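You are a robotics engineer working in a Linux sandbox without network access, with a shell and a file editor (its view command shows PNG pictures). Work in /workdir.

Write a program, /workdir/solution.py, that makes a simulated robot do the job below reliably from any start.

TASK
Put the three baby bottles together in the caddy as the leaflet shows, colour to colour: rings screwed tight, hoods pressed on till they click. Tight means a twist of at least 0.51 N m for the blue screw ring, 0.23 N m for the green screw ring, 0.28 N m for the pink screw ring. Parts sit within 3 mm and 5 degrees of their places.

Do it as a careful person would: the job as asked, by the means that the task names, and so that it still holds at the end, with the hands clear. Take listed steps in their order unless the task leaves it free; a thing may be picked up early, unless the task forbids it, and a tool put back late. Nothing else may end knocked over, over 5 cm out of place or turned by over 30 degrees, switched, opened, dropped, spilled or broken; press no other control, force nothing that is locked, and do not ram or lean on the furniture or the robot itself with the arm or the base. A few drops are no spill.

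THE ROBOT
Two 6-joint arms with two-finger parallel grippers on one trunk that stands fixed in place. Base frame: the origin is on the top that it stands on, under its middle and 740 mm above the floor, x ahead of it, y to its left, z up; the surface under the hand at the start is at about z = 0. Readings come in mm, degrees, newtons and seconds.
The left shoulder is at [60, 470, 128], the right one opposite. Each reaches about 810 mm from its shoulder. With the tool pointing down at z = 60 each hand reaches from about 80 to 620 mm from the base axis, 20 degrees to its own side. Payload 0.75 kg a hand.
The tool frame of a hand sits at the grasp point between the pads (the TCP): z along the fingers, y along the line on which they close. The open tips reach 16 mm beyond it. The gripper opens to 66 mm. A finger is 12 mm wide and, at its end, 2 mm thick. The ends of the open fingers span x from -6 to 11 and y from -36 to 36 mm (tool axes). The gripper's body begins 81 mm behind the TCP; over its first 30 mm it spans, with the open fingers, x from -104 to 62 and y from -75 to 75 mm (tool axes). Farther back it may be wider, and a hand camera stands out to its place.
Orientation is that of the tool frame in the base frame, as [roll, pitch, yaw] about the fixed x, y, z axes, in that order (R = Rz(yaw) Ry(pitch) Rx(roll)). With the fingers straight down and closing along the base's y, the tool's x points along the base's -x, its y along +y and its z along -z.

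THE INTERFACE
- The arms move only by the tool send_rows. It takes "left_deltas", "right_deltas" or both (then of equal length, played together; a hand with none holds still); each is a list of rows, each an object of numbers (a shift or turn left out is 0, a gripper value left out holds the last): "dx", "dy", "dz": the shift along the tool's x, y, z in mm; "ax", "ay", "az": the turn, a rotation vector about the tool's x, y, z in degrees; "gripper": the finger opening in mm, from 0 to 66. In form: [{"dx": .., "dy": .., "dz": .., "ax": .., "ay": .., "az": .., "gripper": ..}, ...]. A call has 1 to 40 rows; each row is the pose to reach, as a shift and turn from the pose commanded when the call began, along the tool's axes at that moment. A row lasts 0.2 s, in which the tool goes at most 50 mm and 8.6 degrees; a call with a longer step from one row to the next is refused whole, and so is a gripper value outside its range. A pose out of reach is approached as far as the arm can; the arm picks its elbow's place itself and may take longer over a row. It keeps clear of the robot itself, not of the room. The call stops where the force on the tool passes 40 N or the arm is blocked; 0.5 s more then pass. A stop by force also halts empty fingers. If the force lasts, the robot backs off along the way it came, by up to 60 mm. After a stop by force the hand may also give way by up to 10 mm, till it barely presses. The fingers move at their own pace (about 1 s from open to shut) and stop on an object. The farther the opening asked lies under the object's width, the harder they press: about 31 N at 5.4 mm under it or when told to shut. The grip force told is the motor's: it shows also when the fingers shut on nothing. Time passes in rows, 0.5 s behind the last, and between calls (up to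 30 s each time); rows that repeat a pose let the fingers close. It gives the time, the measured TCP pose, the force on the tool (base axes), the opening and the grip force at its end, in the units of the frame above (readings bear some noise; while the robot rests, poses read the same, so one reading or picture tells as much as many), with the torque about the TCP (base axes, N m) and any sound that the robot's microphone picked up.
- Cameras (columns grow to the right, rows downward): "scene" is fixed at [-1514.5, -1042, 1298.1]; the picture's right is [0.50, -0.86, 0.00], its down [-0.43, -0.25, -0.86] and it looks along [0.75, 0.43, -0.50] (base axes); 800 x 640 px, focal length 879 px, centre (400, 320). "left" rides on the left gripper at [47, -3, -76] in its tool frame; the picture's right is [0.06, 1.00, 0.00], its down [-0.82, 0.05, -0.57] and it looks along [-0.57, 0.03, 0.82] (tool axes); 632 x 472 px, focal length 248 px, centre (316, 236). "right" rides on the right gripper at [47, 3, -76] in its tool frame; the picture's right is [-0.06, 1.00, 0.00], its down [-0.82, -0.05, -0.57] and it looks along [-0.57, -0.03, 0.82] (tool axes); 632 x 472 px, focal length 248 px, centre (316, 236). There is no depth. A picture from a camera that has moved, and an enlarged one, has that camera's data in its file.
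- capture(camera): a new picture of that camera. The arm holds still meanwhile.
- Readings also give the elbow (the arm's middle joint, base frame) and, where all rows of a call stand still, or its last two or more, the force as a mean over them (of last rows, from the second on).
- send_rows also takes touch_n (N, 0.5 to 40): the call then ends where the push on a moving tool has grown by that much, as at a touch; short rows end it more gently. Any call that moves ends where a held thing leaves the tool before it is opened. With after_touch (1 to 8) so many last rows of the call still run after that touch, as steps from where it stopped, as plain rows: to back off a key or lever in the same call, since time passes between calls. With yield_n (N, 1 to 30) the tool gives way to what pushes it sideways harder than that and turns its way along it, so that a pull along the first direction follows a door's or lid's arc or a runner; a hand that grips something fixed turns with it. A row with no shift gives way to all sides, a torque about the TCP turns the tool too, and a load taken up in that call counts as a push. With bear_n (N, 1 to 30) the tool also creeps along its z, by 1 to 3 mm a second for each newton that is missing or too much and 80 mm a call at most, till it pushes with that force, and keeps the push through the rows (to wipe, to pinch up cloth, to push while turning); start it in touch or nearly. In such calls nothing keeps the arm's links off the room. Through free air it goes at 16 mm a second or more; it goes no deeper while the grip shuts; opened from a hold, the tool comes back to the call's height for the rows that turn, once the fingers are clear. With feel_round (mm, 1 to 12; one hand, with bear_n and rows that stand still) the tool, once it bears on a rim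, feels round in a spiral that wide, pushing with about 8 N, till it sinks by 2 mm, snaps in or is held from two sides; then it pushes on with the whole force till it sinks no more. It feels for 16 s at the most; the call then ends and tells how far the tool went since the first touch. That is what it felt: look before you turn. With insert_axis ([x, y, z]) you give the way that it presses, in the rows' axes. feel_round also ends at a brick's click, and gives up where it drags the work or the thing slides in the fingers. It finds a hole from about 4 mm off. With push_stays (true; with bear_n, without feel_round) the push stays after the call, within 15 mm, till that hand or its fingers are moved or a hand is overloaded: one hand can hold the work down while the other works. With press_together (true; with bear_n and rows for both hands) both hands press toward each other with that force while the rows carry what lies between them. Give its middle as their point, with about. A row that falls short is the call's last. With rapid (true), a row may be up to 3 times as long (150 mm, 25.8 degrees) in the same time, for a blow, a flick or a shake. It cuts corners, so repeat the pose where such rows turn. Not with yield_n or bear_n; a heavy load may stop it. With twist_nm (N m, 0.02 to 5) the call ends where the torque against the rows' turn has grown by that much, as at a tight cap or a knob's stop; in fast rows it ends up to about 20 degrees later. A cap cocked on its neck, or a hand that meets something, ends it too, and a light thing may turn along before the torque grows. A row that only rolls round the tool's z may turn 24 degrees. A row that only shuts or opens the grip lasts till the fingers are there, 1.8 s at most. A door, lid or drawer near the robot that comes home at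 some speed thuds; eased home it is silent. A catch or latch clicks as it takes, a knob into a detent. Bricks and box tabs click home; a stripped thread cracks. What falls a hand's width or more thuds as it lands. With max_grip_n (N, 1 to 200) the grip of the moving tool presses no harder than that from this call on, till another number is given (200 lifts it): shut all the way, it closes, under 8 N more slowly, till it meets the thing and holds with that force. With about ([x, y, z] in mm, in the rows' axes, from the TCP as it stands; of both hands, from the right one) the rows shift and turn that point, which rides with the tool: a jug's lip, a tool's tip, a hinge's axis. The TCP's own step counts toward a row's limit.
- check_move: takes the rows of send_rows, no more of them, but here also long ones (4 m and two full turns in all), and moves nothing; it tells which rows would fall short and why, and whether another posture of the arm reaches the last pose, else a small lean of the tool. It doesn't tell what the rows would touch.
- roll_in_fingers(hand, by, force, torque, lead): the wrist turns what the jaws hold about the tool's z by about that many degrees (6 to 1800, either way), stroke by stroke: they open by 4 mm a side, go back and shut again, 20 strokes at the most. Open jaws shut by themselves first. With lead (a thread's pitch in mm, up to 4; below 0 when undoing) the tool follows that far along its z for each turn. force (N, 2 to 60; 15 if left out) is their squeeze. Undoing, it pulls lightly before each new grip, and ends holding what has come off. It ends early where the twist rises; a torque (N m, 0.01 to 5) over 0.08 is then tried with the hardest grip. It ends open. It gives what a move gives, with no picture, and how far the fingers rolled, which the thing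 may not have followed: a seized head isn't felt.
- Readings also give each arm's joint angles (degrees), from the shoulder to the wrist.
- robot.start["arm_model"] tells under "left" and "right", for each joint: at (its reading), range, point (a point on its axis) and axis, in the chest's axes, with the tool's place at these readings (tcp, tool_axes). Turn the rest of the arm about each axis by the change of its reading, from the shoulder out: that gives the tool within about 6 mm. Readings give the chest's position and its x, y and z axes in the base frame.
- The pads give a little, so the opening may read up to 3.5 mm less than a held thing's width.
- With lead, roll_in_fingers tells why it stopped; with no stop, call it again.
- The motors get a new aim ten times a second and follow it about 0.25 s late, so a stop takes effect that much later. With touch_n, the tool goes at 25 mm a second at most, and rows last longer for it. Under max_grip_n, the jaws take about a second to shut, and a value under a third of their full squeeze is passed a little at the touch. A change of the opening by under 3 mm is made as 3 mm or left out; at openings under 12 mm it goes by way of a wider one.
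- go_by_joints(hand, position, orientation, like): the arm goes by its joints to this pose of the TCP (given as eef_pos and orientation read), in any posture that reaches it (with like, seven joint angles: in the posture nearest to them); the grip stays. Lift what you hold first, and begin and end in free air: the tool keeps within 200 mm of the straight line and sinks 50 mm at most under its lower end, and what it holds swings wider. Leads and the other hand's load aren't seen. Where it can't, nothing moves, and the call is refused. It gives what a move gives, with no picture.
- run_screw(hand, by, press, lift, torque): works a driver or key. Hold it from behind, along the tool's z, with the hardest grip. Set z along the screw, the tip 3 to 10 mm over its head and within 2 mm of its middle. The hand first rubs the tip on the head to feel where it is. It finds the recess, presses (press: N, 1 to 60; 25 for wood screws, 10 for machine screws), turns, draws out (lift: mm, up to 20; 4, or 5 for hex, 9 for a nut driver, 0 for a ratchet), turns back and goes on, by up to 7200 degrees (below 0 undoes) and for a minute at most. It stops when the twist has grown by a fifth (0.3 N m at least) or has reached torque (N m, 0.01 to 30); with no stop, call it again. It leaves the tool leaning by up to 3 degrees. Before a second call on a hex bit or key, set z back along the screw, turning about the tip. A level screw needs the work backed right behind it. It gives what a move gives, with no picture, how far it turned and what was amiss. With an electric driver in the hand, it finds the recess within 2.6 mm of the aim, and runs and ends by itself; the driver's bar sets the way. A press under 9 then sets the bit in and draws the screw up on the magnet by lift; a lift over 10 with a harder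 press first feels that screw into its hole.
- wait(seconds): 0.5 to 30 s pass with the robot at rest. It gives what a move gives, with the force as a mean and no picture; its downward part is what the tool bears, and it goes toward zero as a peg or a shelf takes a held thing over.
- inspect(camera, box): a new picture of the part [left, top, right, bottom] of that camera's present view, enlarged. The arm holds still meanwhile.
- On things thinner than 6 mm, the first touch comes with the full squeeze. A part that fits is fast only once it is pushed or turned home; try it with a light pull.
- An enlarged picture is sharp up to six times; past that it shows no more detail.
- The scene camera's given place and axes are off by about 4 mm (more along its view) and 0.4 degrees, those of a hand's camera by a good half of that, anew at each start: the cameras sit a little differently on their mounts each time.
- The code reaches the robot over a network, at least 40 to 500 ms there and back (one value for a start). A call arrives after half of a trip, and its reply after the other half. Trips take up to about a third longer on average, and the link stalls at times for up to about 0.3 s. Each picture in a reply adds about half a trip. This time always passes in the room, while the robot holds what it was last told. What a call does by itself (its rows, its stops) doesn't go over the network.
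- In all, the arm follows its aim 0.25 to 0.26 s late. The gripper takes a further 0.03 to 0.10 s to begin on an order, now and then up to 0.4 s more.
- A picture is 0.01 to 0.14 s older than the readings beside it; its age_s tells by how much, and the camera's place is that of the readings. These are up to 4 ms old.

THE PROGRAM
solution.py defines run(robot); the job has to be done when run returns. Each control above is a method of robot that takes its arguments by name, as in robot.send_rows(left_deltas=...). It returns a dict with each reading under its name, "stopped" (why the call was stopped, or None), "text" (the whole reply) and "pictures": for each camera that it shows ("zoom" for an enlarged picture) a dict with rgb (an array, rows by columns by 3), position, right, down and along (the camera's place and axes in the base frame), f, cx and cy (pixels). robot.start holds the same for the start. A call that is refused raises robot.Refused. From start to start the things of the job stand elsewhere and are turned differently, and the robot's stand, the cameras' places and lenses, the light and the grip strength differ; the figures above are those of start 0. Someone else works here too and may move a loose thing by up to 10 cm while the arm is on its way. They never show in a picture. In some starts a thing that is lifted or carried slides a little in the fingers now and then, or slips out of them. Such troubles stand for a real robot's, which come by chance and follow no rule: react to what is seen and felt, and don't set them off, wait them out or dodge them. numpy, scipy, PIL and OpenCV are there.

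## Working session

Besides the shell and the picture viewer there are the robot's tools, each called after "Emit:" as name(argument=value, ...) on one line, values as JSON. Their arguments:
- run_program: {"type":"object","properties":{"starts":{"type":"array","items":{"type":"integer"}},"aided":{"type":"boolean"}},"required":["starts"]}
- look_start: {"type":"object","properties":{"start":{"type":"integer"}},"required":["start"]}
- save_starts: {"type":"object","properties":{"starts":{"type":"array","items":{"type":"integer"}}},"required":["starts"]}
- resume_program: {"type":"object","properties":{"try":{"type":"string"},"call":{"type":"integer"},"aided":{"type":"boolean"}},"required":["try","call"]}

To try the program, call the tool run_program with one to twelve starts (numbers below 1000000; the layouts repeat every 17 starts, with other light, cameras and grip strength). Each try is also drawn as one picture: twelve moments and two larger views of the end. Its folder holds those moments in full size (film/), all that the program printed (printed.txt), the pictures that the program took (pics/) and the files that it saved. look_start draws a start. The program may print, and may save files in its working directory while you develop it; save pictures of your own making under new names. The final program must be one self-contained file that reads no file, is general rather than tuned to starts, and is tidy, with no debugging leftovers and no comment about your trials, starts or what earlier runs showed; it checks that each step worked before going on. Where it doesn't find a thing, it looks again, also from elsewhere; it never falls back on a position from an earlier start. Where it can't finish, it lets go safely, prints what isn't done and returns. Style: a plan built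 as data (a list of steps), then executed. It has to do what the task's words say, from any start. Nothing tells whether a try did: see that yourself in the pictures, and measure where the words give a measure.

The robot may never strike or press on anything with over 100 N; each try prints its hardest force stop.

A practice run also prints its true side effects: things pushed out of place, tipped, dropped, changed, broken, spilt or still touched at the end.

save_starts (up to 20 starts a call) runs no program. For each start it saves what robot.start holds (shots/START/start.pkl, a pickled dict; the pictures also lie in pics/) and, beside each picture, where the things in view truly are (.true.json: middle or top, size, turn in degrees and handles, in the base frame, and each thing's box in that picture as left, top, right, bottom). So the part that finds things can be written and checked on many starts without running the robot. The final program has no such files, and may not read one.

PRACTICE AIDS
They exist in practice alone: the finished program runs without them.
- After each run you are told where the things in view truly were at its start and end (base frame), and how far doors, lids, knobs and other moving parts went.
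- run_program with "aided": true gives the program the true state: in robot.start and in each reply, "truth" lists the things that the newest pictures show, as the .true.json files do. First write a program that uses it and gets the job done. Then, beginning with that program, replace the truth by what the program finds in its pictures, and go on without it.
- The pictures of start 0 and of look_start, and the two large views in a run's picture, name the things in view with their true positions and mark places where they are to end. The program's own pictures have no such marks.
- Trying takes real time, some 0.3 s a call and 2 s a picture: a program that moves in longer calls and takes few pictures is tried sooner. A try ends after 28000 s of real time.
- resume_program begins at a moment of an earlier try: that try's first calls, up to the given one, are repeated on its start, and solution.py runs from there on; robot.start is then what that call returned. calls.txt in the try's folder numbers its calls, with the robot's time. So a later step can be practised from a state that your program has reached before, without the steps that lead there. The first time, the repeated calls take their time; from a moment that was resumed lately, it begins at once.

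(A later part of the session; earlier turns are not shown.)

```bash
cd /workdir; ls; wc -l src/*; cat src/a_geometry.py src/b_arm.py
```

```text
build.py
dev
mont.py
pics
res.py
runs
shots
solution.py
src
start0
truth.py
  190 src/a_geometry.py
  235 src/b_arm.py
  127 src/c_room.py
  257 src/d_vision.py
  168 src/e_survey.py
  625 src/f_job.py
   36 src/g_plan.py
 1638 total
"""Put three baby bottles together in their caddy.

Both hands first look over the table; those pictures locate the parts and calibrate the arms.
Then the steps of PLAN run in the leaflet's order, each guided and checked by close pictures.
Lengths are in mm, angles in degrees.
"""
from collections import namedtuple
from contextlib import suppress
from itertools import islice, product

import cv2
import numpy as np
from scipy.optimize import least_squares
from scipy.spatial.transform import Rotation

COLOURS = ("blue", "green", "pink")
TIGHT_NM = {"blue": 0.51, "green": 0.23, "pink": 0.28}
UP = np.array([0.0, 0.0, 1.0])

# Every part is round: its section as (radius, height) corners, running anticlockwise.
SECTIONS = {
    "bottle": [(0, 0), (22.3, 0), (24.7, 2.8), (24.7, 82), (17, 93), (17.5, 96), (17.5, 102),
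               (17, 105.7), (0, 105.7)],
    "teat": [(0, 0), (13, 0), (13, 2.5), (17, 2.5), (17, 4.8), (12.4, 4.8), (12.4, 17.5),
             (10.8, 20), (5.1, 27.6), (5.1, 35.6), (2.8, 38), (0, 39)],
    "ring": [(24.3, 0), (24.3, 3.8), (22.2, 4.3), (22.2, 15), (21.2, 16), (13, 16), (13, 14),
             (18.5, 14), (18.5, 0), (24.3, 0)],
    "hood": [(0, 0), (25.6, 0), (25.6, 20), (17.6, 48.6), (16.1, 50.2), (0, 50.2)],
    "cup": [(26, 0), (30, 0), (30, 24), (28, 24), (26, 22), (26, 0)],
}
# The tilts of its axis at which each part can rest on the table.
RESTS = {"bottle": (0, 90), "teat": (0, 111), "ring": (0, 100, 180), "hood": (0, 90, 106, 180), "cup": (0,)}
PLATE_TOP = 10.0
CUP_PITCH = 84.0


class Trouble(Exception):
    """A step went wrong in a way that a new attempt may mend."""


# ---------------------------------------------------------------- geometry

def norm(v):
    return np.linalg.norm(v, axis=-1)


def unit(v):
    return v / np.maximum(norm(v), 1e-9)[..., None]


def spin(axis, degrees):
    """Rotation matrices about x, y or z (0, 1, 2), for one angle or an array of them."""
    angle = np.radians(degrees)
    i, j = (axis + 1) % 3, (axis + 2) % 3
    R = np.zeros(np.shape(angle) + (3, 3))
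    R[..., axis, axis] = 1
    R[..., i, i] = R[..., j, j] = np.cos(angle)
    R[..., j, i] = np.sin(angle)
    R[..., i, j] = -np.sin(angle)
    return R


def turn(vector):
    return Rotation.from_rotvec(vector, degrees=True).as_matrix()


def turn_of(R):
    return Rotation.from_matrix(R).as_rotvec(degrees=True)


def angle_between(a, b):
    return np.degrees(np.arccos(np.clip(np.sum(a * b, -1), -1, 1)))


def swing(a, b):
    """The shortest rotation that takes direction a to direction b."""
    axis = np.cross(a, b)
    return turn(unit(axis if norm(axis) > 1e-9 else np.roll(a, 1)) * angle_between(a, b))


def heading(yaw):
    return spin(2, yaw)[..., 0]


def pointing(yaw, lean):
    """Tool orientation: fingers down, then leant to point along yaw, the camera behind them."""
    return spin(2, yaw) @ spin(1, 180.0 - np.asarray(lean))


def raster(section):
    """A section as a table of true and false, at four cells to the mm and with a blank border."""
    corners = np.round(np.array(section) * 4).astype(np.int32) + [0, 1]
    return cv2.fillPoly(np.zeros(corners.max(0)[::-1] + 2, np.uint8), [corners.astype(np.int32)], 1) > 0


SOLIDS = {kind: raster(section) for kind, section in SECTIONS.items()}


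class Thing:
    """A round part, placed by the middle of its underside and its axis."""

    def __init__(self, kind, colour, base, axis=UP, dent=0 * UP):
        self.kind, self.colour = kind, colour
        self.base, self.axis = np.array(base, float), np.array(axis, float)
        self.dent = dent        # along which way, and by what share, the fingers flatten it
        self.section = np.array(SECTIONS[kind], float)
        self.radius, self.height = self.section.max(0)
        self.lost = self.clicked = False

    def __str__(self):
        return self.kind if self.kind == "teat" else f"{self.colour} {self.kind}"

    def at(self, height):
        return self.base + height * self.axis

    @property
    def middle(self):
        return self.at(self.height / 2)

    @property
    def tilt(self):
        return angle_between(self.axis, UP)

    def put(self, like):
        self.base, self.axis, self.lost = like.base, like.axis, False

    def moved(self, shift, R=np.eye(3), about=0 * UP):
        base = about + R @ (self.base - about) + shift
        return Thing(self.kind, self.colour, base, R @ self.axis, R @ self.dent)

    def hides(self, eye, rays, within=np.inf):
        """Which of the sight lines meet it, before the distance within."""
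        size = np.hypot(self.radius, self.height / 2)
        nearest = rays @ (self.middle - eye)
        near = (norm(eye + nearest[:, None] * rays - self.middle) < size) & (nearest > 0)
        t = nearest[near, None] + np.arange(-size, size, 1.0)
        start = eye - self.base
        z = start @ self.axis + t * (rays[near] @ self.axis)[:, None]
        r = np.sqrt(abs(start @ start + 2 * t * (rays[near] @ start)[:, None] + t * t - z * z))
        solid = SOLIDS[self.kind]
        cell = lambda x, count: np.clip(x, 0, count - 1).astype(int)
        met = solid[cell(4 * z + 1.5, solid.shape[0]), cell(4 * r + 0.5, solid.shape[1])]
        near[near] = (met & (t < np.broadcast_to(within, near.shape)[near, None])).any(1)
        return near

    def outline(self, eye, step=2.0):
        """Points of its outline as seen from eye, and the outward direction at each."""
        frame = swing(UP, self.axis)
        e = (eye - self.base) @ frame
        far, side = norm(e[:2]) + 1e-6, np.degrees(np.arctan2(e[1], e[0]))
        corners, edges = self.section[:-1], np.diff(self.section, axis=0)
        normals = unit(edges[:, ::-1] * [1, -1])
        level = np.sum(normals * (corners - [0, e[2]]), 1)    # a face shows where the eye is beyond
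        around = lambda rz, a: rz[..., :1] * heading(a) + rz[..., 1:] * UP
        points, outward = [], []
        for i, (corner, edge, normal) in enumerate(zip(corners, edges, normals)):
            if abs(normal[0] * far) > abs(level[i]):
                count = max(1, round(norm(edge) / step))
                along = corner + (np.arange(count)[:, None] + 0.5) / count * edge
                grazing = np.degrees(np.arccos(level[i] / (normal[0] * far)))
                for angle in (side - grazing, side + grazing):
                    points.append(around(along, angle))
                    outward.append(around(np.tile(normal, (count, 1)), angle))
            if corner[0] > 0 and edges[i - 1] @ normal > 0:
                a = np.linspace(0, 360, int(2 * np.pi * corner[0] / step), endpoint=False)
                shows = [normals[j, 0] * far * np.cos(np.radians(a - side)) > level[j] for j in (i - 1, i)]
                a = a[shows[0] != shows[1]]
                points.append(around(corner, a))
                across = unit(np.cross(heading(a + 90), points[-1] - e))
                outward.append(across * np.sign(np.sum(across * around(normal + normals[i - 1], a), 1))[:, None])
        points, outward = self.base + np.vstack(points) @ frame.T, np.vstack(outward) @ frame.T
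        free = ~self.hides(eye, unit(points + 0.5 * outward - eye))
        points -= np.outer((points - self.base) @ unit(self.dent), self.dent)
        return points[free], outward[free]

    def posts(self):
        """Upright cylinders (x, y, radius, top) that enclose it."""
        if self.tilt > 20:
            return [(*self.at(h)[:2], self.radius + 4, self.at(h)[2] + self.radius)
                    for h in np.linspace(0.15, 0.85, 3) * self.height]
        steps = {"bottle": [(25, 88), (18, 106)], "teat": [(17, 5), (12.5, 22), (6, 39)],
                 "cup": [(48, 0), (30.5, 24)]}.get(self.kind, [(self.radius, self.height)])
        return [(*self.at(h)[:2], r, self.at(h)[2]) for r, h in steps]


def resting(kind, colour, spot, tilt=0, yaw=0):
    """A part at rest with its middle over a spot of the table, its axis tilted toward yaw."""
    thing = Thing(kind, colour, 0 * UP, spin(2, yaw) @ spin(1, tilt) @ UP)
    lowest = (thing.section @ [-norm(thing.axis[:2]), thing.axis[2]]).min()
    return thing.moved(np.r_[(spot - thing.middle)[:2], PLATE_TOP * (kind == "cup") - lowest])

# ---------------------------------------------------------------- the arms

UPPER_ARM = np.array([59.6, 0.0, 300.0])
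FOREARM, HAND = 300.0, 199.8
JOINT_LOW = np.array([-64, -100, 22, -150, 20, -168.0])
JOINT_HIGH = np.array([75.3, 66, 155, 150, 122, 168.0])
JOINT_FRICTION = np.array([0.17, 0.45, 0.2, 0.13, 0.27, 0.22])   # degrees of lag
JOINT_BIAS = np.array([0, 0.3, -0.08, 0, 0, 0])
JOINT_STIFFNESS = np.array([3.7, 4.5, 6.0, 3.0, 1.5, 0.245])    # N m per degree
OPEN = 66.0

# Balls (x, y, z, radius) in the tool frame; a finger's y counts from its pad.
FINGER_BALLS = np.array([(2.5, 1, 11, 5), (-2, 4, 0, 5), (7, 4, 0, 5), (-6, 7, -15, 7),
                         (11, 7, -15, 7), (-9, 10, -30, 10), (14, 10, -30, 10), (-12, 12, -47, 13),
                         (17, 12, -47, 13), (-12, 13, -66, 14), (17, 13, -66, 14)], float)
BODY_BALLS = np.array([(x, y, -91, 16) for x in (-8, 8) for y in (-61, -37, 37, 61)]
                      + [(x, y, -93, 17) for x in (-18, 18) for y in (-14, 14)]
                      + [(x, 0, z, 23) for x in (-55, -90) for z in (-114, -126)]
                      + [(51, 0, -86, 15), (0, 0, -125, 38), (0, 0, -160, 38)], float)


def hand_balls(gap):
    finger = FINGER_BALLS + [0, gap / 2, 0, 0]
    return np.vstack([finger, finger * [1, -1, 1, 1], BODY_BALLS])


class Arm:
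    """One arm. Joint angles are always as the motors read them; poses are the true ones."""

    def __init__(self, robot, name):
        self.robot, self.name = robot, name
        self.side = -1 if name == "left" else 1
        self.shoulder = np.array([60.0, -470.0 * self.side, 128.0])
        self.offset = np.zeros(6)                   # true joint angles less their readings
        self.stand = self.shoulder, np.eye(3)       # the shoulder's true place and turn
        self.wood, self.vividness = None, 1.0       # how its camera shows colours
        self.load = self.in_hand = None             # what it holds, and that in the tool frame
        self.read(robot.start)
        self.aim = self.goal = self.q
        self.way = np.zeros(6)                      # which way each joint moved last
        self.trim = np.zeros(6)                     # how much more they lag than foreseen
        self.in_step = False
        picture = robot.start["pictures"][name]
        p, R = self.chain(self.q)[:2]
        axes = np.array([picture[key] for key in ("right", "down", "along")]).T
        self.drawn_mount = R.T @ (picture["position"] - p), turn(turn_of(R.T @ axes))
        self.mount = self.drawn_mount
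        self.focal, self.centre = picture["f"], np.array([picture["cx"], picture["cy"]])
        self.pixels = np.shape(picture["rgb"])[:2]

    # -- kinematics, for one posture or an array of them

    def chain(self, q):
        """Tool position and orientation, then a point on each joint's axis and that axis."""
        R1 = spin(2, self.side * q[..., 0])
        R3 = R1 @ spin(1, q[..., 1] + q[..., 2])
        R4 = R3 @ spin(2, self.side * q[..., 3])
        R = R4 @ spin(1, q[..., 4]) @ spin(2, self.side * q[..., 5])
        elbow = self.shoulder + R1 @ spin(1, q[..., 1]) @ UPPER_ARM
        wrist = elbow + FOREARM * R3[..., 2]
        shoulder = np.broadcast_to(self.shoulder, elbow.shape)
        points = np.stack([shoulder, shoulder, elbow, wrist, wrist, wrist], -2)
        axes = np.stack([self.side * R1[..., 2], R1[..., 1], R1[..., 1], self.side * R3[..., 2],
                         R4[..., 1], self.side * R[..., 2]], -2)
        return wrist + HAND * R[..., 2], R, points, axes

    def unchain(self, p, R):
        """The joint angles of a tool pose; the arm is stretched toward one that is out of reach."""
        w, upper = p - HAND * R[..., 2] - self.shoulder, norm(UPPER_ARM)
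        reach = np.clip(norm(w), 50, upper + FOREARM - 0.01)
        corner = lambda a, b, opposite: np.arccos((a * a + b * b - opposite ** 2) / (2 * a * b))
        up = np.arctan2(norm(w[..., :2]), w[..., 2]) - corner(upper, reach, FOREARM)
        fore = up + np.pi - corner(upper, FOREARM, reach)
        azimuth = np.arctan2(w[..., 1], w[..., 0])
        second = up - np.arctan2(UPPER_ARM[0], UPPER_ARM[2])
        M = np.swapaxes(spin(2, np.degrees(azimuth)) @ spin(1, np.degrees(fore)), -1, -2) @ R
        return np.degrees(np.stack([
            self.side * azimuth, second, fore - second,
            self.side * np.arctan2(M[..., 1, 2], M[..., 0, 2]), np.arccos(np.clip(M[..., 2, 2], -1, 1)),
            self.side * np.arctan2(M[..., 2, 1], -M[..., 2, 0])], -1))

    def torques(self, q, force, at=None):
        """Joint torques (N m) of a force on the tool's point, or on the point at."""
        p, _, points, axes = self.chain(q)
        arms = (p if at is None else at)[..., None, :] - points
        return np.sum(np.cross(arms, force) * axes, -1) / 1000

    def weight(self, q):
        """Joint torques (N m) of the arm's own weight."""
        p, _, points, _ = self.chain(q)
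        ends = points[..., 1, :], points[..., 2, :], points[..., 3, :], p
        return sum(self.torques(q, -9.81 * kg * UP, (a + b) / 2) * (np.arange(6) < joints)
                   for a, b, kg, joints in zip(ends, ends[1:], (1.2, 1.2, 0.9), (2, 3, 6)))

    def pose(self, q=None):
        p, R = self.chain((self.q if q is None else q) + self.offset)[:2]
        return self.stand[0] + (p - self.shoulder) @ self.stand[1].T, self.stand[1] @ R

    def solve(self, p, R):
        return self.unchain(self.shoulder + (p - self.stand[0]) @ self.stand[1],
                            self.stand[1].T @ R) - self.offset

    def camera(self, p, R):
        return p + R @ self.mount[0], R @ self.mount[1]

    def balls(self, q, gap):
        """Centres and radii of balls that enclose the hand and the two links."""
        (p, R), points = self.pose(q), self.chain(q + self.offset)[2]
        hand = hand_balls(gap)
        centres = [p[..., None, :] + hand[:, :3] @ np.swapaxes(R, -1, -2)]
        for a, b in ((3, 2), (2, 1)):
            start, end = points[..., a:a + 1, :], points[..., b:b + 1, :]
            centres.append(start + (end - start) * np.linspace(0, 1, 6, endpoint=False)[:, None])
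        return np.concatenate(centres, -2), np.r_[hand[:, 3], [42] * 12]

    # -- moving

    def read(self, reply):
        reading = lambda key: np.array(reply[f"{self.name}_{key}"], float)
        R = Rotation.from_euler("xyz", reading("orientation"), degrees=True).as_matrix()
        self.q = self.unchain(reading("eef_pos"), R)
        self.force, self.torque = reading("contact_force"), reading("torque")
        self.gap = float(reading("finger_gap"))
        self.heard = str(reply.get("heard") or "")

    def lead(self, q, way):
        """How far the aim must lie beyond q for joints that move the given way (-1 to 1)."""
        weight = self.weight(q)
        return way * (JOINT_FRICTION + 0.07 * abs(weight)) - 0.11 * weight - JOINT_BIAS + self.trim

    def rows(self, aims, start):
        p0, R0 = self.chain(start)[:2]
        p, R = self.chain(np.array(aims))[:2]
        steps = np.c_[(p - p0) @ R0, turn_of(R0.T @ R)]
        for last, step in zip(steps[:, 3:], steps[1:, 3:]):
            if norm(step - last) > 180:     # count on beyond half a turn
                step -= 360 * unit(step)
        return [dict(zip(("dx", "dy", "dz", "ax", "ay", "az"), map(float, s))) for s in steps]

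    def subdivide(self, path, mm, degrees):
        """The postures after path[0], with more put between so that the tool's steps are short."""
        out = []
        for a, b in zip(path, path[1:]):
            p, R = self.chain(np.linspace(a, b, 9))[:2]
            shift = 8 * norm(np.diff(p, axis=0)).max()
            twist = 8 * norm(turn_of(np.swapaxes(R[:-1], 1, 2) @ R[1:])).max()
            count = int(max(shift / mm, twist / degrees)) + 1
            out += list(np.linspace(a, b, count + 1)[1:])
        return out

    def send(self, aims, gripper=None, **options):
        aims = self.subdivide([self.aim, *aims], 46, 8.2)
        for first in range(0, len(aims), 20):
            part = aims[first:first + 20]
            rows = self.rows(part, self.aim)
            if gripper is not None:
                rows = [dict(row, gripper=float(gripper)) for row in rows]
            reply = self.robot.send_rows(**{f"{self.name}_deltas": rows}, **options)
            self.read(reply)
            self.aim = part[-1]
            stop = reply["stopped"] or ("out of reach" in reply["text"] and "out of reach")
            if stop:
                self.aim, self.in_step = self.q, False
                raise Trouble(f"the {self.name} hand was stopped: {stop}")

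    def bear(self, path, push=0 * UP, **options):
        """Go on from the last goal, wherever the tool is held back, and exert a push (N)."""
        aims = []
        for q in path:
            moving = np.clip(abs(q - self.goal) / 0.04, 0, 1)
            self.way = (1 - moving) * self.way + moving * np.sign(q - self.goal)
            self.goal = q
            aims.append(q + self.lead(q, self.way) + self.torques(q, push) / JOINT_STIFFNESS)
        self.send(aims + aims[-1:], **options)

    def follow(self, path, **options):
        """Go through these postures in free air, and learn from where the joints come to rest."""
        self.goal = self.q
        self.bear(path, **options)
        self.trim = self.trim + 0.6 * np.clip(self.goal - self.q, -1.5, 1.5)
        self.goal = self.q

    def straight(self, p, R, step, start=None):
        """Postures along the straight line to a pose."""
        p0, R0 = start or self.pose()
        twist = turn_of(R0.T @ R)
        count = int(max(norm(p - p0) / step, norm(twist) / 6)) + 1
        t = np.arange(1, count + 1)[:, None] / count
        return self.solve(p0 + t * (p - p0), R0 @ turn(t * twist))

    def line(self, p, R, step=15):
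        self.follow(self.straight(p, R, step))

    def settle(self, p, R, across=0.8, along=2.0):
        """Go to a pose and correct until the readings agree with it."""
        for _ in range(8):
            now = self.pose()
            if norm((now[0] - p)[:2]) < across and abs(now[0][2] - p[2]) < along and norm(turn_of(R.T @ now[1])) < 2:
                break
            self.line(p, R)

    def grip(self, gap, force=200):
        self.send([self.aim], gripper=gap, max_grip_n=force)

    def relax(self):
        """Stop pushing, and stay where the tool is."""
        self.way, self.goal = np.zeros(6), self.q
        self.bear([self.q])

    def fall_in_step(self):
        """In free air: make the robot's commanded pose known again, as after a stop."""
        if self.in_step:
            return
        self.trim = self.way = np.zeros(6)
        aim = self.q + self.lead(self.q, 0)
        p, R = self.chain(aim)[:2]
        try:
            self.read(self.robot.go_by_joints(
                hand=self.name, position=p.tolist(), like=np.insert(aim, 2, 0).tolist(),
                orientation=Rotation.from_matrix(R).as_euler("xyz", degrees=True).tolist()))
        except self.robot.Refused:
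            return
        self.aim, self.in_step = aim, True

    def allowed(self, path):
        """Ask the robot whether it would follow these postures."""
        path = self.subdivide([self.aim, *path], 60, 20)
        keep = np.unique(np.linspace(0, len(path) - 1, 40).round().astype(int))
        rows = self.rows([path[i] for i in keep], self.aim)
        try:
            return "fall short" not in self.robot.check_move(**{f"{self.name}_deltas": rows})["text"]
        except self.robot.Refused:
            return True
```

```bash
cd /workdir; cat src/c_room.py src/g_plan.py
```

```text
# ---------------------------------------------------------------- room to move

MAST_BALLS = np.array([(0, 0, 0, 52), (0, 0, 45, 48)]
                      + [(-0.33 * h, 0, 90 + h, 42) for h in range(0, 400, 50)], float)
ROOMY, CRAMPED = 20.0, 3.0      # free distances that leave nothing to wish, and that just do
LEAFLET_WIDTH, LEAFLET_HEIGHT, LEAFLET_SLOPE = 420.0, 265.0, 0.5


def box_distance(*beyond):
    """Signed distance to a box, from how far a point lies beyond each pair of its faces."""
    beyond = np.stack(np.broadcast_arrays(*beyond))
    return np.sqrt(np.sum(np.maximum(beyond, 0) ** 2, 0)) + np.minimum(beyond.max(0), 0)


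class Room:
    """What is known to stand on the table, and ways for the arms between it."""

    def __init__(self, arms):
        self.arms = arms
        self.things = []
        self.floor = 127.0      # until the table has been seen, keep above all that may be on it
        self.leaflet = np.array([450.0, 0, 0]), heading(0)   # middle of its foot line, way into it
        self.random = np.random.default_rng(0)

    def other(self, arm):
        return self.arms[self.arms[0] is arm]

    def standing(self, *but):
        return [t for t in self.things if t not in but and t not in [arm.load for arm in self.arms]]

    def clearance(self, arm, q, gap=OPEN, skip=(), partner=None, held=None):
        """Least free distance for each posture; below zero where it can't be taken."""
        q = np.atleast_2d(q)
        valid = ((q >= JOINT_LOW) & (q <= JOINT_HIGH)).all(1)
        out = np.full(len(q), -99.0)
        for part in np.array_split(np.flatnonzero(valid), valid.sum() // 200 + 1):
            if len(part):
                out[part] = self.free_distance(arm, q[part], gap, skip, partner, held)
        return out

    def free_distance(self, arm, q, gap, skip, partner, held):
        centres, radii = arm.balls(q, gap)
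        p, R = arm.pose(q)
        if held:
            spots = held.at(np.linspace(0.15, 0.85, 3)[:, None] * held.height)
            centres = np.concatenate([p[:, None] + spots @ np.swapaxes(R, 1, 2), centres], 1)
            radii = np.r_[[held.radius + 2] * 3, radii]
        posts = np.array([post for t in self.standing(*skip) for post in t.posts()]
                         + [(*self.other(arm).shoulder[:2], 95, 170)])
        hand = slice(None, -10)
        x, y, z = (centres[..., i, None] for i in range(3))
        free = [box_distance(np.hypot(x - posts[:, 0], y - posts[:, 1]) - posts[:, 2],
                             z - posts[:, 3]).min(2) - radii]
        low = np.arange(len(radii)) < len(radii) - len(BODY_BALLS) - 12    # fingers and load may go low
        free.append((centres[..., 2] - radii - self.floor + 12 * low)[:, hand])
        balls = MAST_BALLS if partner is None else np.vstack([MAST_BALLS, np.column_stack(partner)])
        free.append((norm(centres[:, :, None] - balls[:, :3]) - balls[:, 3]).min(2) - radii)
        free.append(box_distance(norm(centres[:, hand, :2] - arm.shoulder[:2]) - 62,
                                 centres[:, hand, 2] - 175) - radii[hand])
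        knuckles = p[:, None] + [(0, -31, -41), (0, 31, -41)] @ np.swapaxes(R, 1, 2)
        free.append(norm(knuckles - [*arm.shoulder[:2], 33]) - 155)     # the robot won't go nearer its foot
        foot, inward = self.leaflet
        depth, height = (centres - foot) @ inward, centres[..., 2]
        free.append(box_distance(
            (LEAFLET_SLOPE * height - depth) / np.hypot(1, LEAFLET_SLOPE), depth - 200,
            abs((centres - foot) @ np.cross(UP, inward)) - LEAFLET_WIDTH / 2,
            height - LEAFLET_HEIGHT) - radii - 4)
        return np.concatenate(free, 1).min(1)

    def ease(self, arm, poses, **how):
        """For arrays of tool poses to be taken in turn: the least room, to things or joint limits."""
        least = ROOMY
        for p, R in poses:
            q = arm.solve(p, R).reshape(-1, 6)
            slack = np.minimum(q - JOINT_LOW, JOINT_HIGH - q) * [6, 3, 2, 2, 3, 2]
            room = np.minimum(self.clearance(arm, q, **how), slack.min(1))
            least = np.minimum(least, room.reshape(p.shape[:-1]))
        return least

    def routes(self, arm, goal, margin):
        """Ways from the present posture to the goal, as lists of postures, the shortest first."""
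        other = self.other(arm)
        partner = other.balls(other.q, OPEN)
        free = lambda q: self.clearance(arm, np.clip(q, JOINT_LOW, JOINT_HIGH), arm.gap,
                                        partner=partner, held=arm.in_hand)
        ends = np.array([arm.q, goal])
        end_free = free(ends)
        weights = np.array([8, 7, 5, 3, 3, 1.5])

        def passable(a, b):
            q = np.linspace(a, b, int(norm((b - a) * weights) / 18) + 2)
            away = norm((q[:, None] - ends) * weights)
            return (free(q) >= np.minimum((end_free - 3 + 0.15 * away).min(1), margin)).all()

        if passable(*ends):
            yield [goal]
        p, R = arm.pose(np.linspace(*ends, 7))
        raised = [arm.solve(p + h * UP, R) for h in (30, 70, 120, 180)]
        mix = self.random.random((400, 1))
        loose = ends[0] + mix * (ends[1] - ends[0]) + self.random.random((400, 1)) * (
            self.random.normal(size=(400, 6)) * [25, 15, 15, 20, 15, 20] - [8, 25, 0, 0, 0, 0])
        vias = np.clip(np.vstack(raised + [loose]), JOINT_LOW + 1, JOINT_HIGH - 1)
        vias = vias[free(vias) > margin + 5]
        legs = norm((vias[:, None] - ends) * weights)
        first = [i for i in np.argsort(legs[:, 0])[:70] if passable(ends[0], vias[i])]
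        last = [i for i in np.argsort(legs[:, 1])[:70] if passable(vias[i], ends[1])]
        length = lambda i, j: legs[i, 0] + norm((vias[i] - vias[j]) * weights) + legs[j, 1]
        pairs = sorted(product(first, last), key=lambda pair: length(*pair))
        while pairs:        # ever more are passed over, to get to the long ways round in good time
            i, j = pairs[0]
            pairs = pairs[1 + (len(first) * len(last) - len(pairs)) // 40:]
            if passable(vias[i], vias[j]):
                yield [vias[i], vias[j], goal]

    def travel(self, arm, goal):
        """Take the arm to a posture through free air."""
        arm.fall_in_step()
        for margin in (22, 18, 12):
            for route in islice(self.routes(arm, goal, margin), 4):
                if arm.allowed(route):
                    path = []
                    for a, b in zip([arm.q, *route], route):
                        path += arm.subdivide([a, b], 30 if arm.load else 40, 7.5) + [b]
                    return arm.follow(path[:-1])
        raise Trouble(f"no free way for the {arm.name} arm")



# ---------------------------------------------------------------- the plan

PLAN = ([("look_around",)]
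        + [("put", "bottle", colour) for colour in COLOURS]
        + [("put", "teat", colour) for colour in COLOURS]
        + [(action, "ring", colour) for colour in COLOURS for action in ("put", "tighten")]
        + [(action, "hood", colour) for colour in COLOURS for action in ("put", "press")])
ATTEMPTS = 6


def carry_out(job, action, *arguments):
    """Try a step until it has worked; after each failure the hand is got clear and empty."""
    troubles = Trouble, ValueError, job.robot.Refused
    for job.planner.setbacks in range(ATTEMPTS):
        try:
            getattr(job, action)(*arguments)
            return True
        except troubles as trouble:
            print(f"{' '.join((action, *arguments))}: {trouble}")
        for _ in range(3):
            with suppress(*troubles):
                job.recover()
                break
    return False


def run(robot):
    job, steps = Job(robot), list(PLAN)
    while steps and carry_out(job, *steps[0]):
        steps.pop(0)
    for arm in (job.busy, job.room.other(job.busy)):
        with suppress(Trouble, robot.Refused):
            job.park(arm)
    print("not done: " + ", ".join(map(" ".join, steps)) if steps else "all three bottles are put together")
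```

```bash
cd /workdir; sed -n 1,330p src/f_job.py
```

```text
# ---------------------------------------------------------------- grasps

PINCH = np.array([2.5, 0.0, 8.0])       # the middle of the pads, in the tool frame
TIPS = np.array([3.0, 0.0, 16.0])
YAWS = np.arange(0.0, 360, 10)
LEANS = range(-40, 51, 10)
BACK = 65.0                             # how far from a part the hand stops to look at it

Handling = namedtuple("Handling", [
    "pinch",        # the height at which the part is pinched
    "squeeze",      # how hard (N)
    "gaps",         # the openings which show that it is held
    "soft",         # the opening under which it is dented
    "lean",         # the handiest lean of the fingers
    "seat",         # its height above the bottle's foot when it is in place
    "entry",        # how far above that place the fit gets close
    "drop",         # how far above that place it is let go
    "righting"])    # a tilt from which it falls upright
HANDLING = {
    "bottle": Handling(68, 200, (44, 53), 40, 20, 0, 24, 0, 8),
    "teat": Handling(18.5, 12, (13, 23), 25, 10, 103, 3, 0, 25),
    "ring": Handling(14, 200, (39, 51), 38, 0, 101, 8, 0, 40),
    "hood": Handling(14, 200, (37, 53), 49.3, 10, 99, 12, 7, 20),
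}
THREAD_LEAD, THREAD_DEPTH = 4.0, 6.0
# The arm and lean that turn a ring, a stroke's first and last yaw, and the final twist's yaw and way.
Screwing = namedtuple("Screwing", "arm lean first last yaw way")
CUP_PLAY = 11.0                         # how far a bottle leans before it jams in its cup


def grasp(thing, yaw, lean):
    """The tool pose that pinches a part; yaw and lean count from the part's axis."""
    R = swing(UP, thing.axis) @ pointing(yaw, lean)
    return thing.at(HANDLING[thing.kind].pinch) - R @ PINCH, R


def in_tool(thing, p, R):
    return thing.moved(-R.T @ p, R.T)


def backed(p, R, distance):
    return p - distance * R[..., 2], R


def poking(thing, yaw, lean, height):
    """The tool pose with the shut fingers' tips at a height over a part."""
    R = pointing(yaw, lean)
    return thing.at(thing.height + height) - R @ TIPS, R


def wrenched(pose, ring, way, tilt, twist):
    """A pose on a ring, twisted clockwise and tilted toward way, the bottle following as it can."""
    grip, axis, leaning = ring.at(HANDLING["ring"].pinch), np.cross(UP, way), min(tilt, CUP_PLAY)
    to = grip + (grip[2] - PLATE_TOP) * (turn(leaning * axis) @ UP - UP) + 0.23 * leaning * UP
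    R = turn(tilt * axis) @ spin(2, -np.asarray(twist, float))
    return to + (R @ (pose[0] - grip)[..., None])[..., 0], R @ pose[1]


def sweep(first, last):
    return np.linspace(first, last, int(abs(last - first) / 7) + 2)


def jamming_tilt(ring):
    return CUP_PLAY + 8 * TIGHT_NM[ring.colour]


def level_jaws(ease, R):
    """Rule out the poses in which the fingers close upward or downward."""
    return np.where(abs(R[..., 2, 1]) < 0.2, ease - 20 * abs(R[..., 2, 1]), -99)


def place_poses(goal, under, in_hand, yaw, lean):
    """Tool poses that hold a part at its goal, and over it."""
    R = grasp(goal, yaw, lean)[1] @ swing(in_hand.axis, pointing(0, lean).T @ UP)
    p = goal.base - R @ in_hand.base
    rise = max([t.at(t.height)[2] - goal.base[2] for t in under] + [0]) + 20
    return (p, R), (p + rise * UP, R)


class Planner:
    """Chooses hands, grasps and places by the room that they leave."""

    def __init__(self, room):
        self.room = room
        self.setbacks = 0

    def whim(self, *shape):
        """Chance bonuses which see to it that a step that failed is not tried in just the same way."""
        return 3 * self.setbacks * self.room.random.random(shape)

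    def pick_ease(self, arm, thing, lean):
        p, R = grasp(thing, YAWS, lean)
        return level_jaws(self.room.ease(arm, [backed(p, R, BACK), (p + 35 * UP, R), (p, R)], skip=[thing]), R)

    def place_ease(self, arm, thing, goal, under, lean, in_hand=None):
        in_hand = in_hand or in_tool(goal, *grasp(goal, 0, lean))
        down, over = place_poses(goal, under, in_hand, YAWS, lean)
        ease = np.minimum(self.room.ease(arm, [over], skip=[thing, *under], held=in_hand),
                          self.room.ease(arm, [down, backed(*down, 45)], skip=[thing, *under]))
        return level_jaws(ease, down[1])

    def best_yaw(self, arm, ease, poses):
        """Of the yaws with the most room, one that the arm gets to without much turning."""
        way = norm(arm.solve(*poses) - arm.q)
        around = np.minimum(np.roll(ease, 1), np.roll(ease, -1)).clip(0)
        best = np.argmax(ease + 0.2 * around - 0.02 * way + self.whim(len(YAWS)) - 99 * (ease < CRAMPED))
        if ease[best] < CRAMPED:
            raise Trouble(f"the {arm.name} hand has no room there")
        return YAWS[best]

    def grasps(self, thing):
        """The arms and leans that can pick a part up, and how much room each has."""
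        leans = LEANS if thing.tilt < 20 else range(-170, 180, 10)
        options = [(arm, lean, self.pick_ease(arm, thing, lean).max())
                   for arm in self.room.arms for lean in leans]
        return [option for option in options if option[2] > CRAMPED]

    def carry(self, thing, grasps, goal, under=()):
        """The arm and lean with the most room at both ends, or None."""
        options = []
        for arm, lean, start in grasps:
            end = self.place_ease(arm, thing, goal, under, lean).max()
            if end > CRAMPED and (lean in LEANS or not under):
                reach = max(norm(t.base - arm.shoulder) for t in (thing, goal))
                odd = abs(lean - HANDLING[thing.kind].lean) if thing.tilt < 20 else 0
                room = min(start, end) + 0.3 * (start + end)
                options.append((room - 0.01 * reach - 0.25 * odd + self.whim(), (arm, lean)))
        return max(options, key=lambda option: option[0])[1] if options else None

    def free_spots(self, thing, *near):
        """Empty spots of the table, spread out, and first those on the way between the points."""
        spots = np.insert(np.mgrid[150:480:30, -540:541:30].reshape(2, -1).T, 2, 0, 1).astype(float)
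        free = np.min([norm((spots - t.middle)[:, :2]) - t.radius for t in self.room.standing(thing)], 0)
        cost = sum(norm(spots - point) for point in near) - 4 * free.clip(0, 110)
        chosen = []
        for i in np.argsort(cost):
            if free[i] > 60 and all(norm(spots[i] - spot) > 45 for spot in chosen):
                chosen.append(spots[i])
        return chosen[:25]

    def relay(self, thing, grasps, goal, under):
        """Where to put a part down on the way: nearer its goal, upright, or better turned to be righted."""
        spots = self.free_spots(thing, thing.middle, goal.base)
        tilts = [0] if thing.tilt < 20 else [0, HANDLING[thing.kind].righting, RESTS[thing.kind][1]]
        for tilt in tilts:
            for spot in spots:
                inward = self.room.arms[int(spot[1] < 0)].shoulder - spot
                yaw = np.degrees(np.arctan2(inward[1], inward[0]))
                for yaw in yaw + np.array([0, 60, -60, 180] if tilt else [0]):
                    stand = resting(thing.kind, thing.colour, spot, tilt, yaw)
                    carry = self.carry(thing, grasps, stand)
                    if carry and (thing.tilt > 20 or self.carry(thing, self.grasps(stand), goal, under)):
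                        return stand, carry
        raise Trouble(f"no hand can take the {thing} to its place")

    def peeking(self, arm, goal, under, p, R):
        """A posture near that pose from which the camera sees past the load onto its goal."""
        mouth = Thing("ring", goal.colour, goal.at(-8 if len(under) > 1 else 8))
        shifts = np.mgrid[-40:61:20, -60:61:30, 4:55:25].reshape(3, -1).T
        ahead = unit(np.cross(R[:, 1], UP))
        spots = p + shifts @ [ahead, np.cross(UP, ahead), UP]
        Rs = np.broadcast_to(R, (len(spots), 3, 3))
        ease = self.room.ease(arm, [(spots, Rs), ((spots + p) / 2, Rs)], skip=under, held=arm.in_hand)
        cost = 0.0025 * norm(shifts) + 0.03 * np.maximum(12 - ease, 0)
        best, score = p, -np.inf
        for i in np.argsort(cost):
            if ease[i] > CRAMPED and 0.8 - cost[i] > score:
                others = self.room.standing(*under) + [arm.in_hand.moved(spots[i], R)]
                view = View(arm, arm.solve(spots[i], R))
                seen = 0.5 * min(view.share_seen(under, others), 0.8) + 0.4 * view.share_seen([mouth], others)
                if seen - cost[i] > score:
                    best, score = spots[i], seen - cost[i]
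        return arm.solve(best, R)

    def viewpoint(self, handiest, point, distance, leans, unlike=()):
        """An arm and a near posture to look at a point, from another side than the given places."""
        R = pointing(YAWS[:, None], np.array(leans))
        for arm in (handiest, self.room.other(handiest)):
            p = point - R @ (arm.mount[0] + distance * arm.mount[1][:, 2])
            q, ease = arm.solve(p, R), self.room.ease(arm, [(p, R)])
            eyes = unit((p + R @ arm.mount[0] - point)[..., :2])
            alike = sum(np.maximum(80 - angle_between(eyes, unit((eye - point)[:2])), 0) for eye in unlike)
            worth = ease - 0.1 * norm(q - arm.q) - 0.5 * alike + self.whim(*ease.shape)
            if ease.max() > CRAMPED:
                return arm, q[ease > CRAMPED][np.argmax(worth[ease > CRAMPED])]
        raise Trouble("there is no place to look from")

    def pressing(self, stack):
        """The arm, yaw and lean with which to press on a stack."""
        poses = lambda lean: [poking(stack[-1], YAWS, lean, height) for height in (0, 40)]
        options = [(arm, lean, self.room.ease(arm, poses(lean), skip=stack))
                   for arm, lean in product(self.room.arms, LEANS)]
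        arm, lean, ease = max(options, key=lambda option: option[2].max() - 0.2 * abs(option[1])
                              - 0.03 * norm(stack[0].base - option[0].shoulder))
        return arm, self.best_yaw(arm, ease, poses(lean)[1]), lean

    def screwing(self, stack, ways):
        """How to screw the top of a stack down, given the ways in which its bottle may be tilted."""
        ring, options = stack[-1], []
        for arm, lean in product(self.room.arms, LEANS):
            pose = grasp(ring, YAWS, lean)
            free = self.room.ease(arm, [pose, backed(*pose, BACK)], skip=stack)
            for way in ways:
                tilted = wrenched(pose, ring, way, jamming_tilt(ring) + 1.5, 0)
                ease = np.minimum(free, self.room.ease(arm, [tilted], gap=38, skip=stack) + 2)
                ease = np.min([np.roll(ease, k) for k in range(3)], 0)
                worth = np.minimum(ease, 8) - 20 * abs(heading(YAWS - 10) @ way)   # jaws along the way
                best = np.argmax(worth - 99 * (ease < 0))
                if ease[best] > 0:
                    after, before = (np.argmin(np.roll(free, -best)[order] > CRAMPED)
                                     for order in (slice(None), slice(None, None, -1)))
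                    stroke = YAWS[best] + 10 * np.arange(max(after - 1, 0), -max(before, 3) - 1, -1)
                    reach = norm(tilted[0][best] - HAND * tilted[1][best, :, 2] - arm.shoulder)
                    score = worth[best] + min(len(stroke), 18) / 3 - 0.3 * abs(lean) - max(reach - 560, 0) / 10
                    options.append((score + self.whim(), Screwing(arm, lean, stroke[0], stroke[-1], YAWS[best], way)))
        if not options:
            raise Trouble(f"no hand has room to turn the {ring}")
        return max(options, key=lambda option: option[0])[1]


# ---------------------------------------------------------------- the job

class Job:
    def __init__(self, robot):
        self.robot = robot
        self.arms = [Arm(robot, "left"), Arm(robot, "right")]
        self.room = Room(self.arms)
        self.planner = Planner(self.room)
        self.stacks = {}        # for each colour its cup and what stands in it, from the bottom up
        self.busy = self.arms[0]
        self.overviews = []

    def loose(self):
        return self.room.standing(*sum(self.stacks.values(), []))

    def park(self, arm):
        posture = view_posture(arm, VIEWS[-1])
        if norm(arm.q - posture) > 5:
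            self.busy = arm
            self.room.travel(arm, posture)

    def go(self, arm, posture):
        self.park(self.room.other(arm))
        self.busy = arm
        self.room.travel(arm, posture)

    # -- looking

    def capture(self, arm):
        return Picture(arm, self.robot.capture(camera=arm.name)["pictures"][arm.name])

    def look_around(self):
        """Survey the table; each further attempt adds pictures from other places."""
        change = len(self.overviews) / (2 * len(VIEWS)) * np.array([-7, -15, 10, 20, 0])
        for arm in sorted(self.arms, key=lambda arm: -arm.q[0]):
            for view in VIEWS:
                with suppress(Trouble):
                    self.go(arm, view_posture(arm, view + change))
                self.overviews.append(self.capture(arm))
        survey(self.room, self.overviews)
        self.stacks = {t.colour: [t] for t in self.room.things if t.kind == "cup"}
        if len(self.room.things) < len(SECTIONS) * len(COLOURS):
            raise Trouble("not all of the parts are in sight")
        self.overviews.clear()

    def look(self, arm):
        """Take a picture, and note any loose part in it that is no longer where it was."""
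        picture = self.capture(arm)
        picture.classify()
        picture.held = [arm.in_hand.moved(*picture.tool)] if arm.load else []
        self.notice_caddy(picture)
        for thing in self.loose():
            others = self.room.standing(thing) + picture.held
            if not thing.lost and norm(thing.middle - picture.eye) < 350 and picture.share_seen([thing], others) > 0.8:
                thing.lost = picture.fit([thing], others, give=(4, 4, 3)).support < 0.35
            if thing.lost:
                self.notice(picture, thing, others)
        return picture

    def notice_caddy(self, picture):
        """Look for the lost cups, with what stands in them, around their last places."""
        for stack in self.stacks.values():
            if stack[0].lost:
                fits = [picture.fit([t.moved([x, y, 0]) for t in stack], self.loose() + picture.held, (10, 10, 0.5))
                        for x, y in product(range(-105, 106, 35), repeat=2) if np.hypot(x, y) < 120]
                fits = [fit for fit in fits if fit.support > 0.5 and fit.seen > 0.5
                        and all(norm((fit.thing.base - t.middle)[:2]) > 45 for t in self.loose() if not t.lost)]
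                if fits:
                    self.shift(stack, max(fits, key=lambda fit: fit.support * fit.seen))

    def notice(self, picture, thing, others):
        """Look for a lost part in a picture: on the table, or askew on what it was over."""
        shapes = [(thing.kind, tilt, yaw) for tilt in RESTS[thing.kind]
                  for yaw in (range(0, 360, 20) if tilt % 180 else [0])]
        fits = list(picture.sightings(thing.colour, shapes, others))
        for fit in fits:
            tilt = min(RESTS[thing.kind], key=lambda tilt: abs(tilt - fit.thing.tilt))
            yaw = np.degrees(np.arctan2(fit.thing.axis[1], fit.thing.axis[0]))
            fit.thing = resting(thing.kind, thing.colour, fit.thing.middle, tilt, yaw)
        for stack in self.stacks.values():
            if norm((stack[0].base - thing.middle)[:2]) < 35 and thing.base[2] > 5:
                seat = self.seat(thing, stack)
                fits += [picture.fit([seat.moved(0, turn(tilt * heading(yaw)), seat.base)], others, (3, 3, 5), (8, 8, 0))
                         for tilt in (12, 30, 50) for yaw in range(0, 360, 45)]
        fits = [fit for fit in fits if fit.support > 0.65 and fit.seen > 0.5]
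        if fits:
            thing.put(max(fits, key=lambda fit: fit.support - norm(fit.thing.base - thing.base) / 2000).thing)

    def search(self, thing):
        """Look for a lost part: first around its last place, then over the whole table."""
        arms, eyes = sorted(self.arms, key=lambda arm: norm(arm.pose()[0] - thing.base)), []
        for arm in arms:
            for distance in (270, 340):
                with suppress(Trouble):
                    point = np.r_[thing.middle[:2], 40]
                    self.go(*self.planner.viewpoint(arm, point, distance, (-10, 0, 10), eyes))
                    eyes.append(self.look(self.busy).eye)
                if not thing.lost:
                    return
        for arm in arms:
            for view in VIEWS:
                with suppress(Trouble):
                    self.go(arm, view_posture(arm, view))
                    self.look(arm)
                if not thing.lost:
                    return
        print(f"the {thing} is nowhere to be seen")
        thing.lost = False
```

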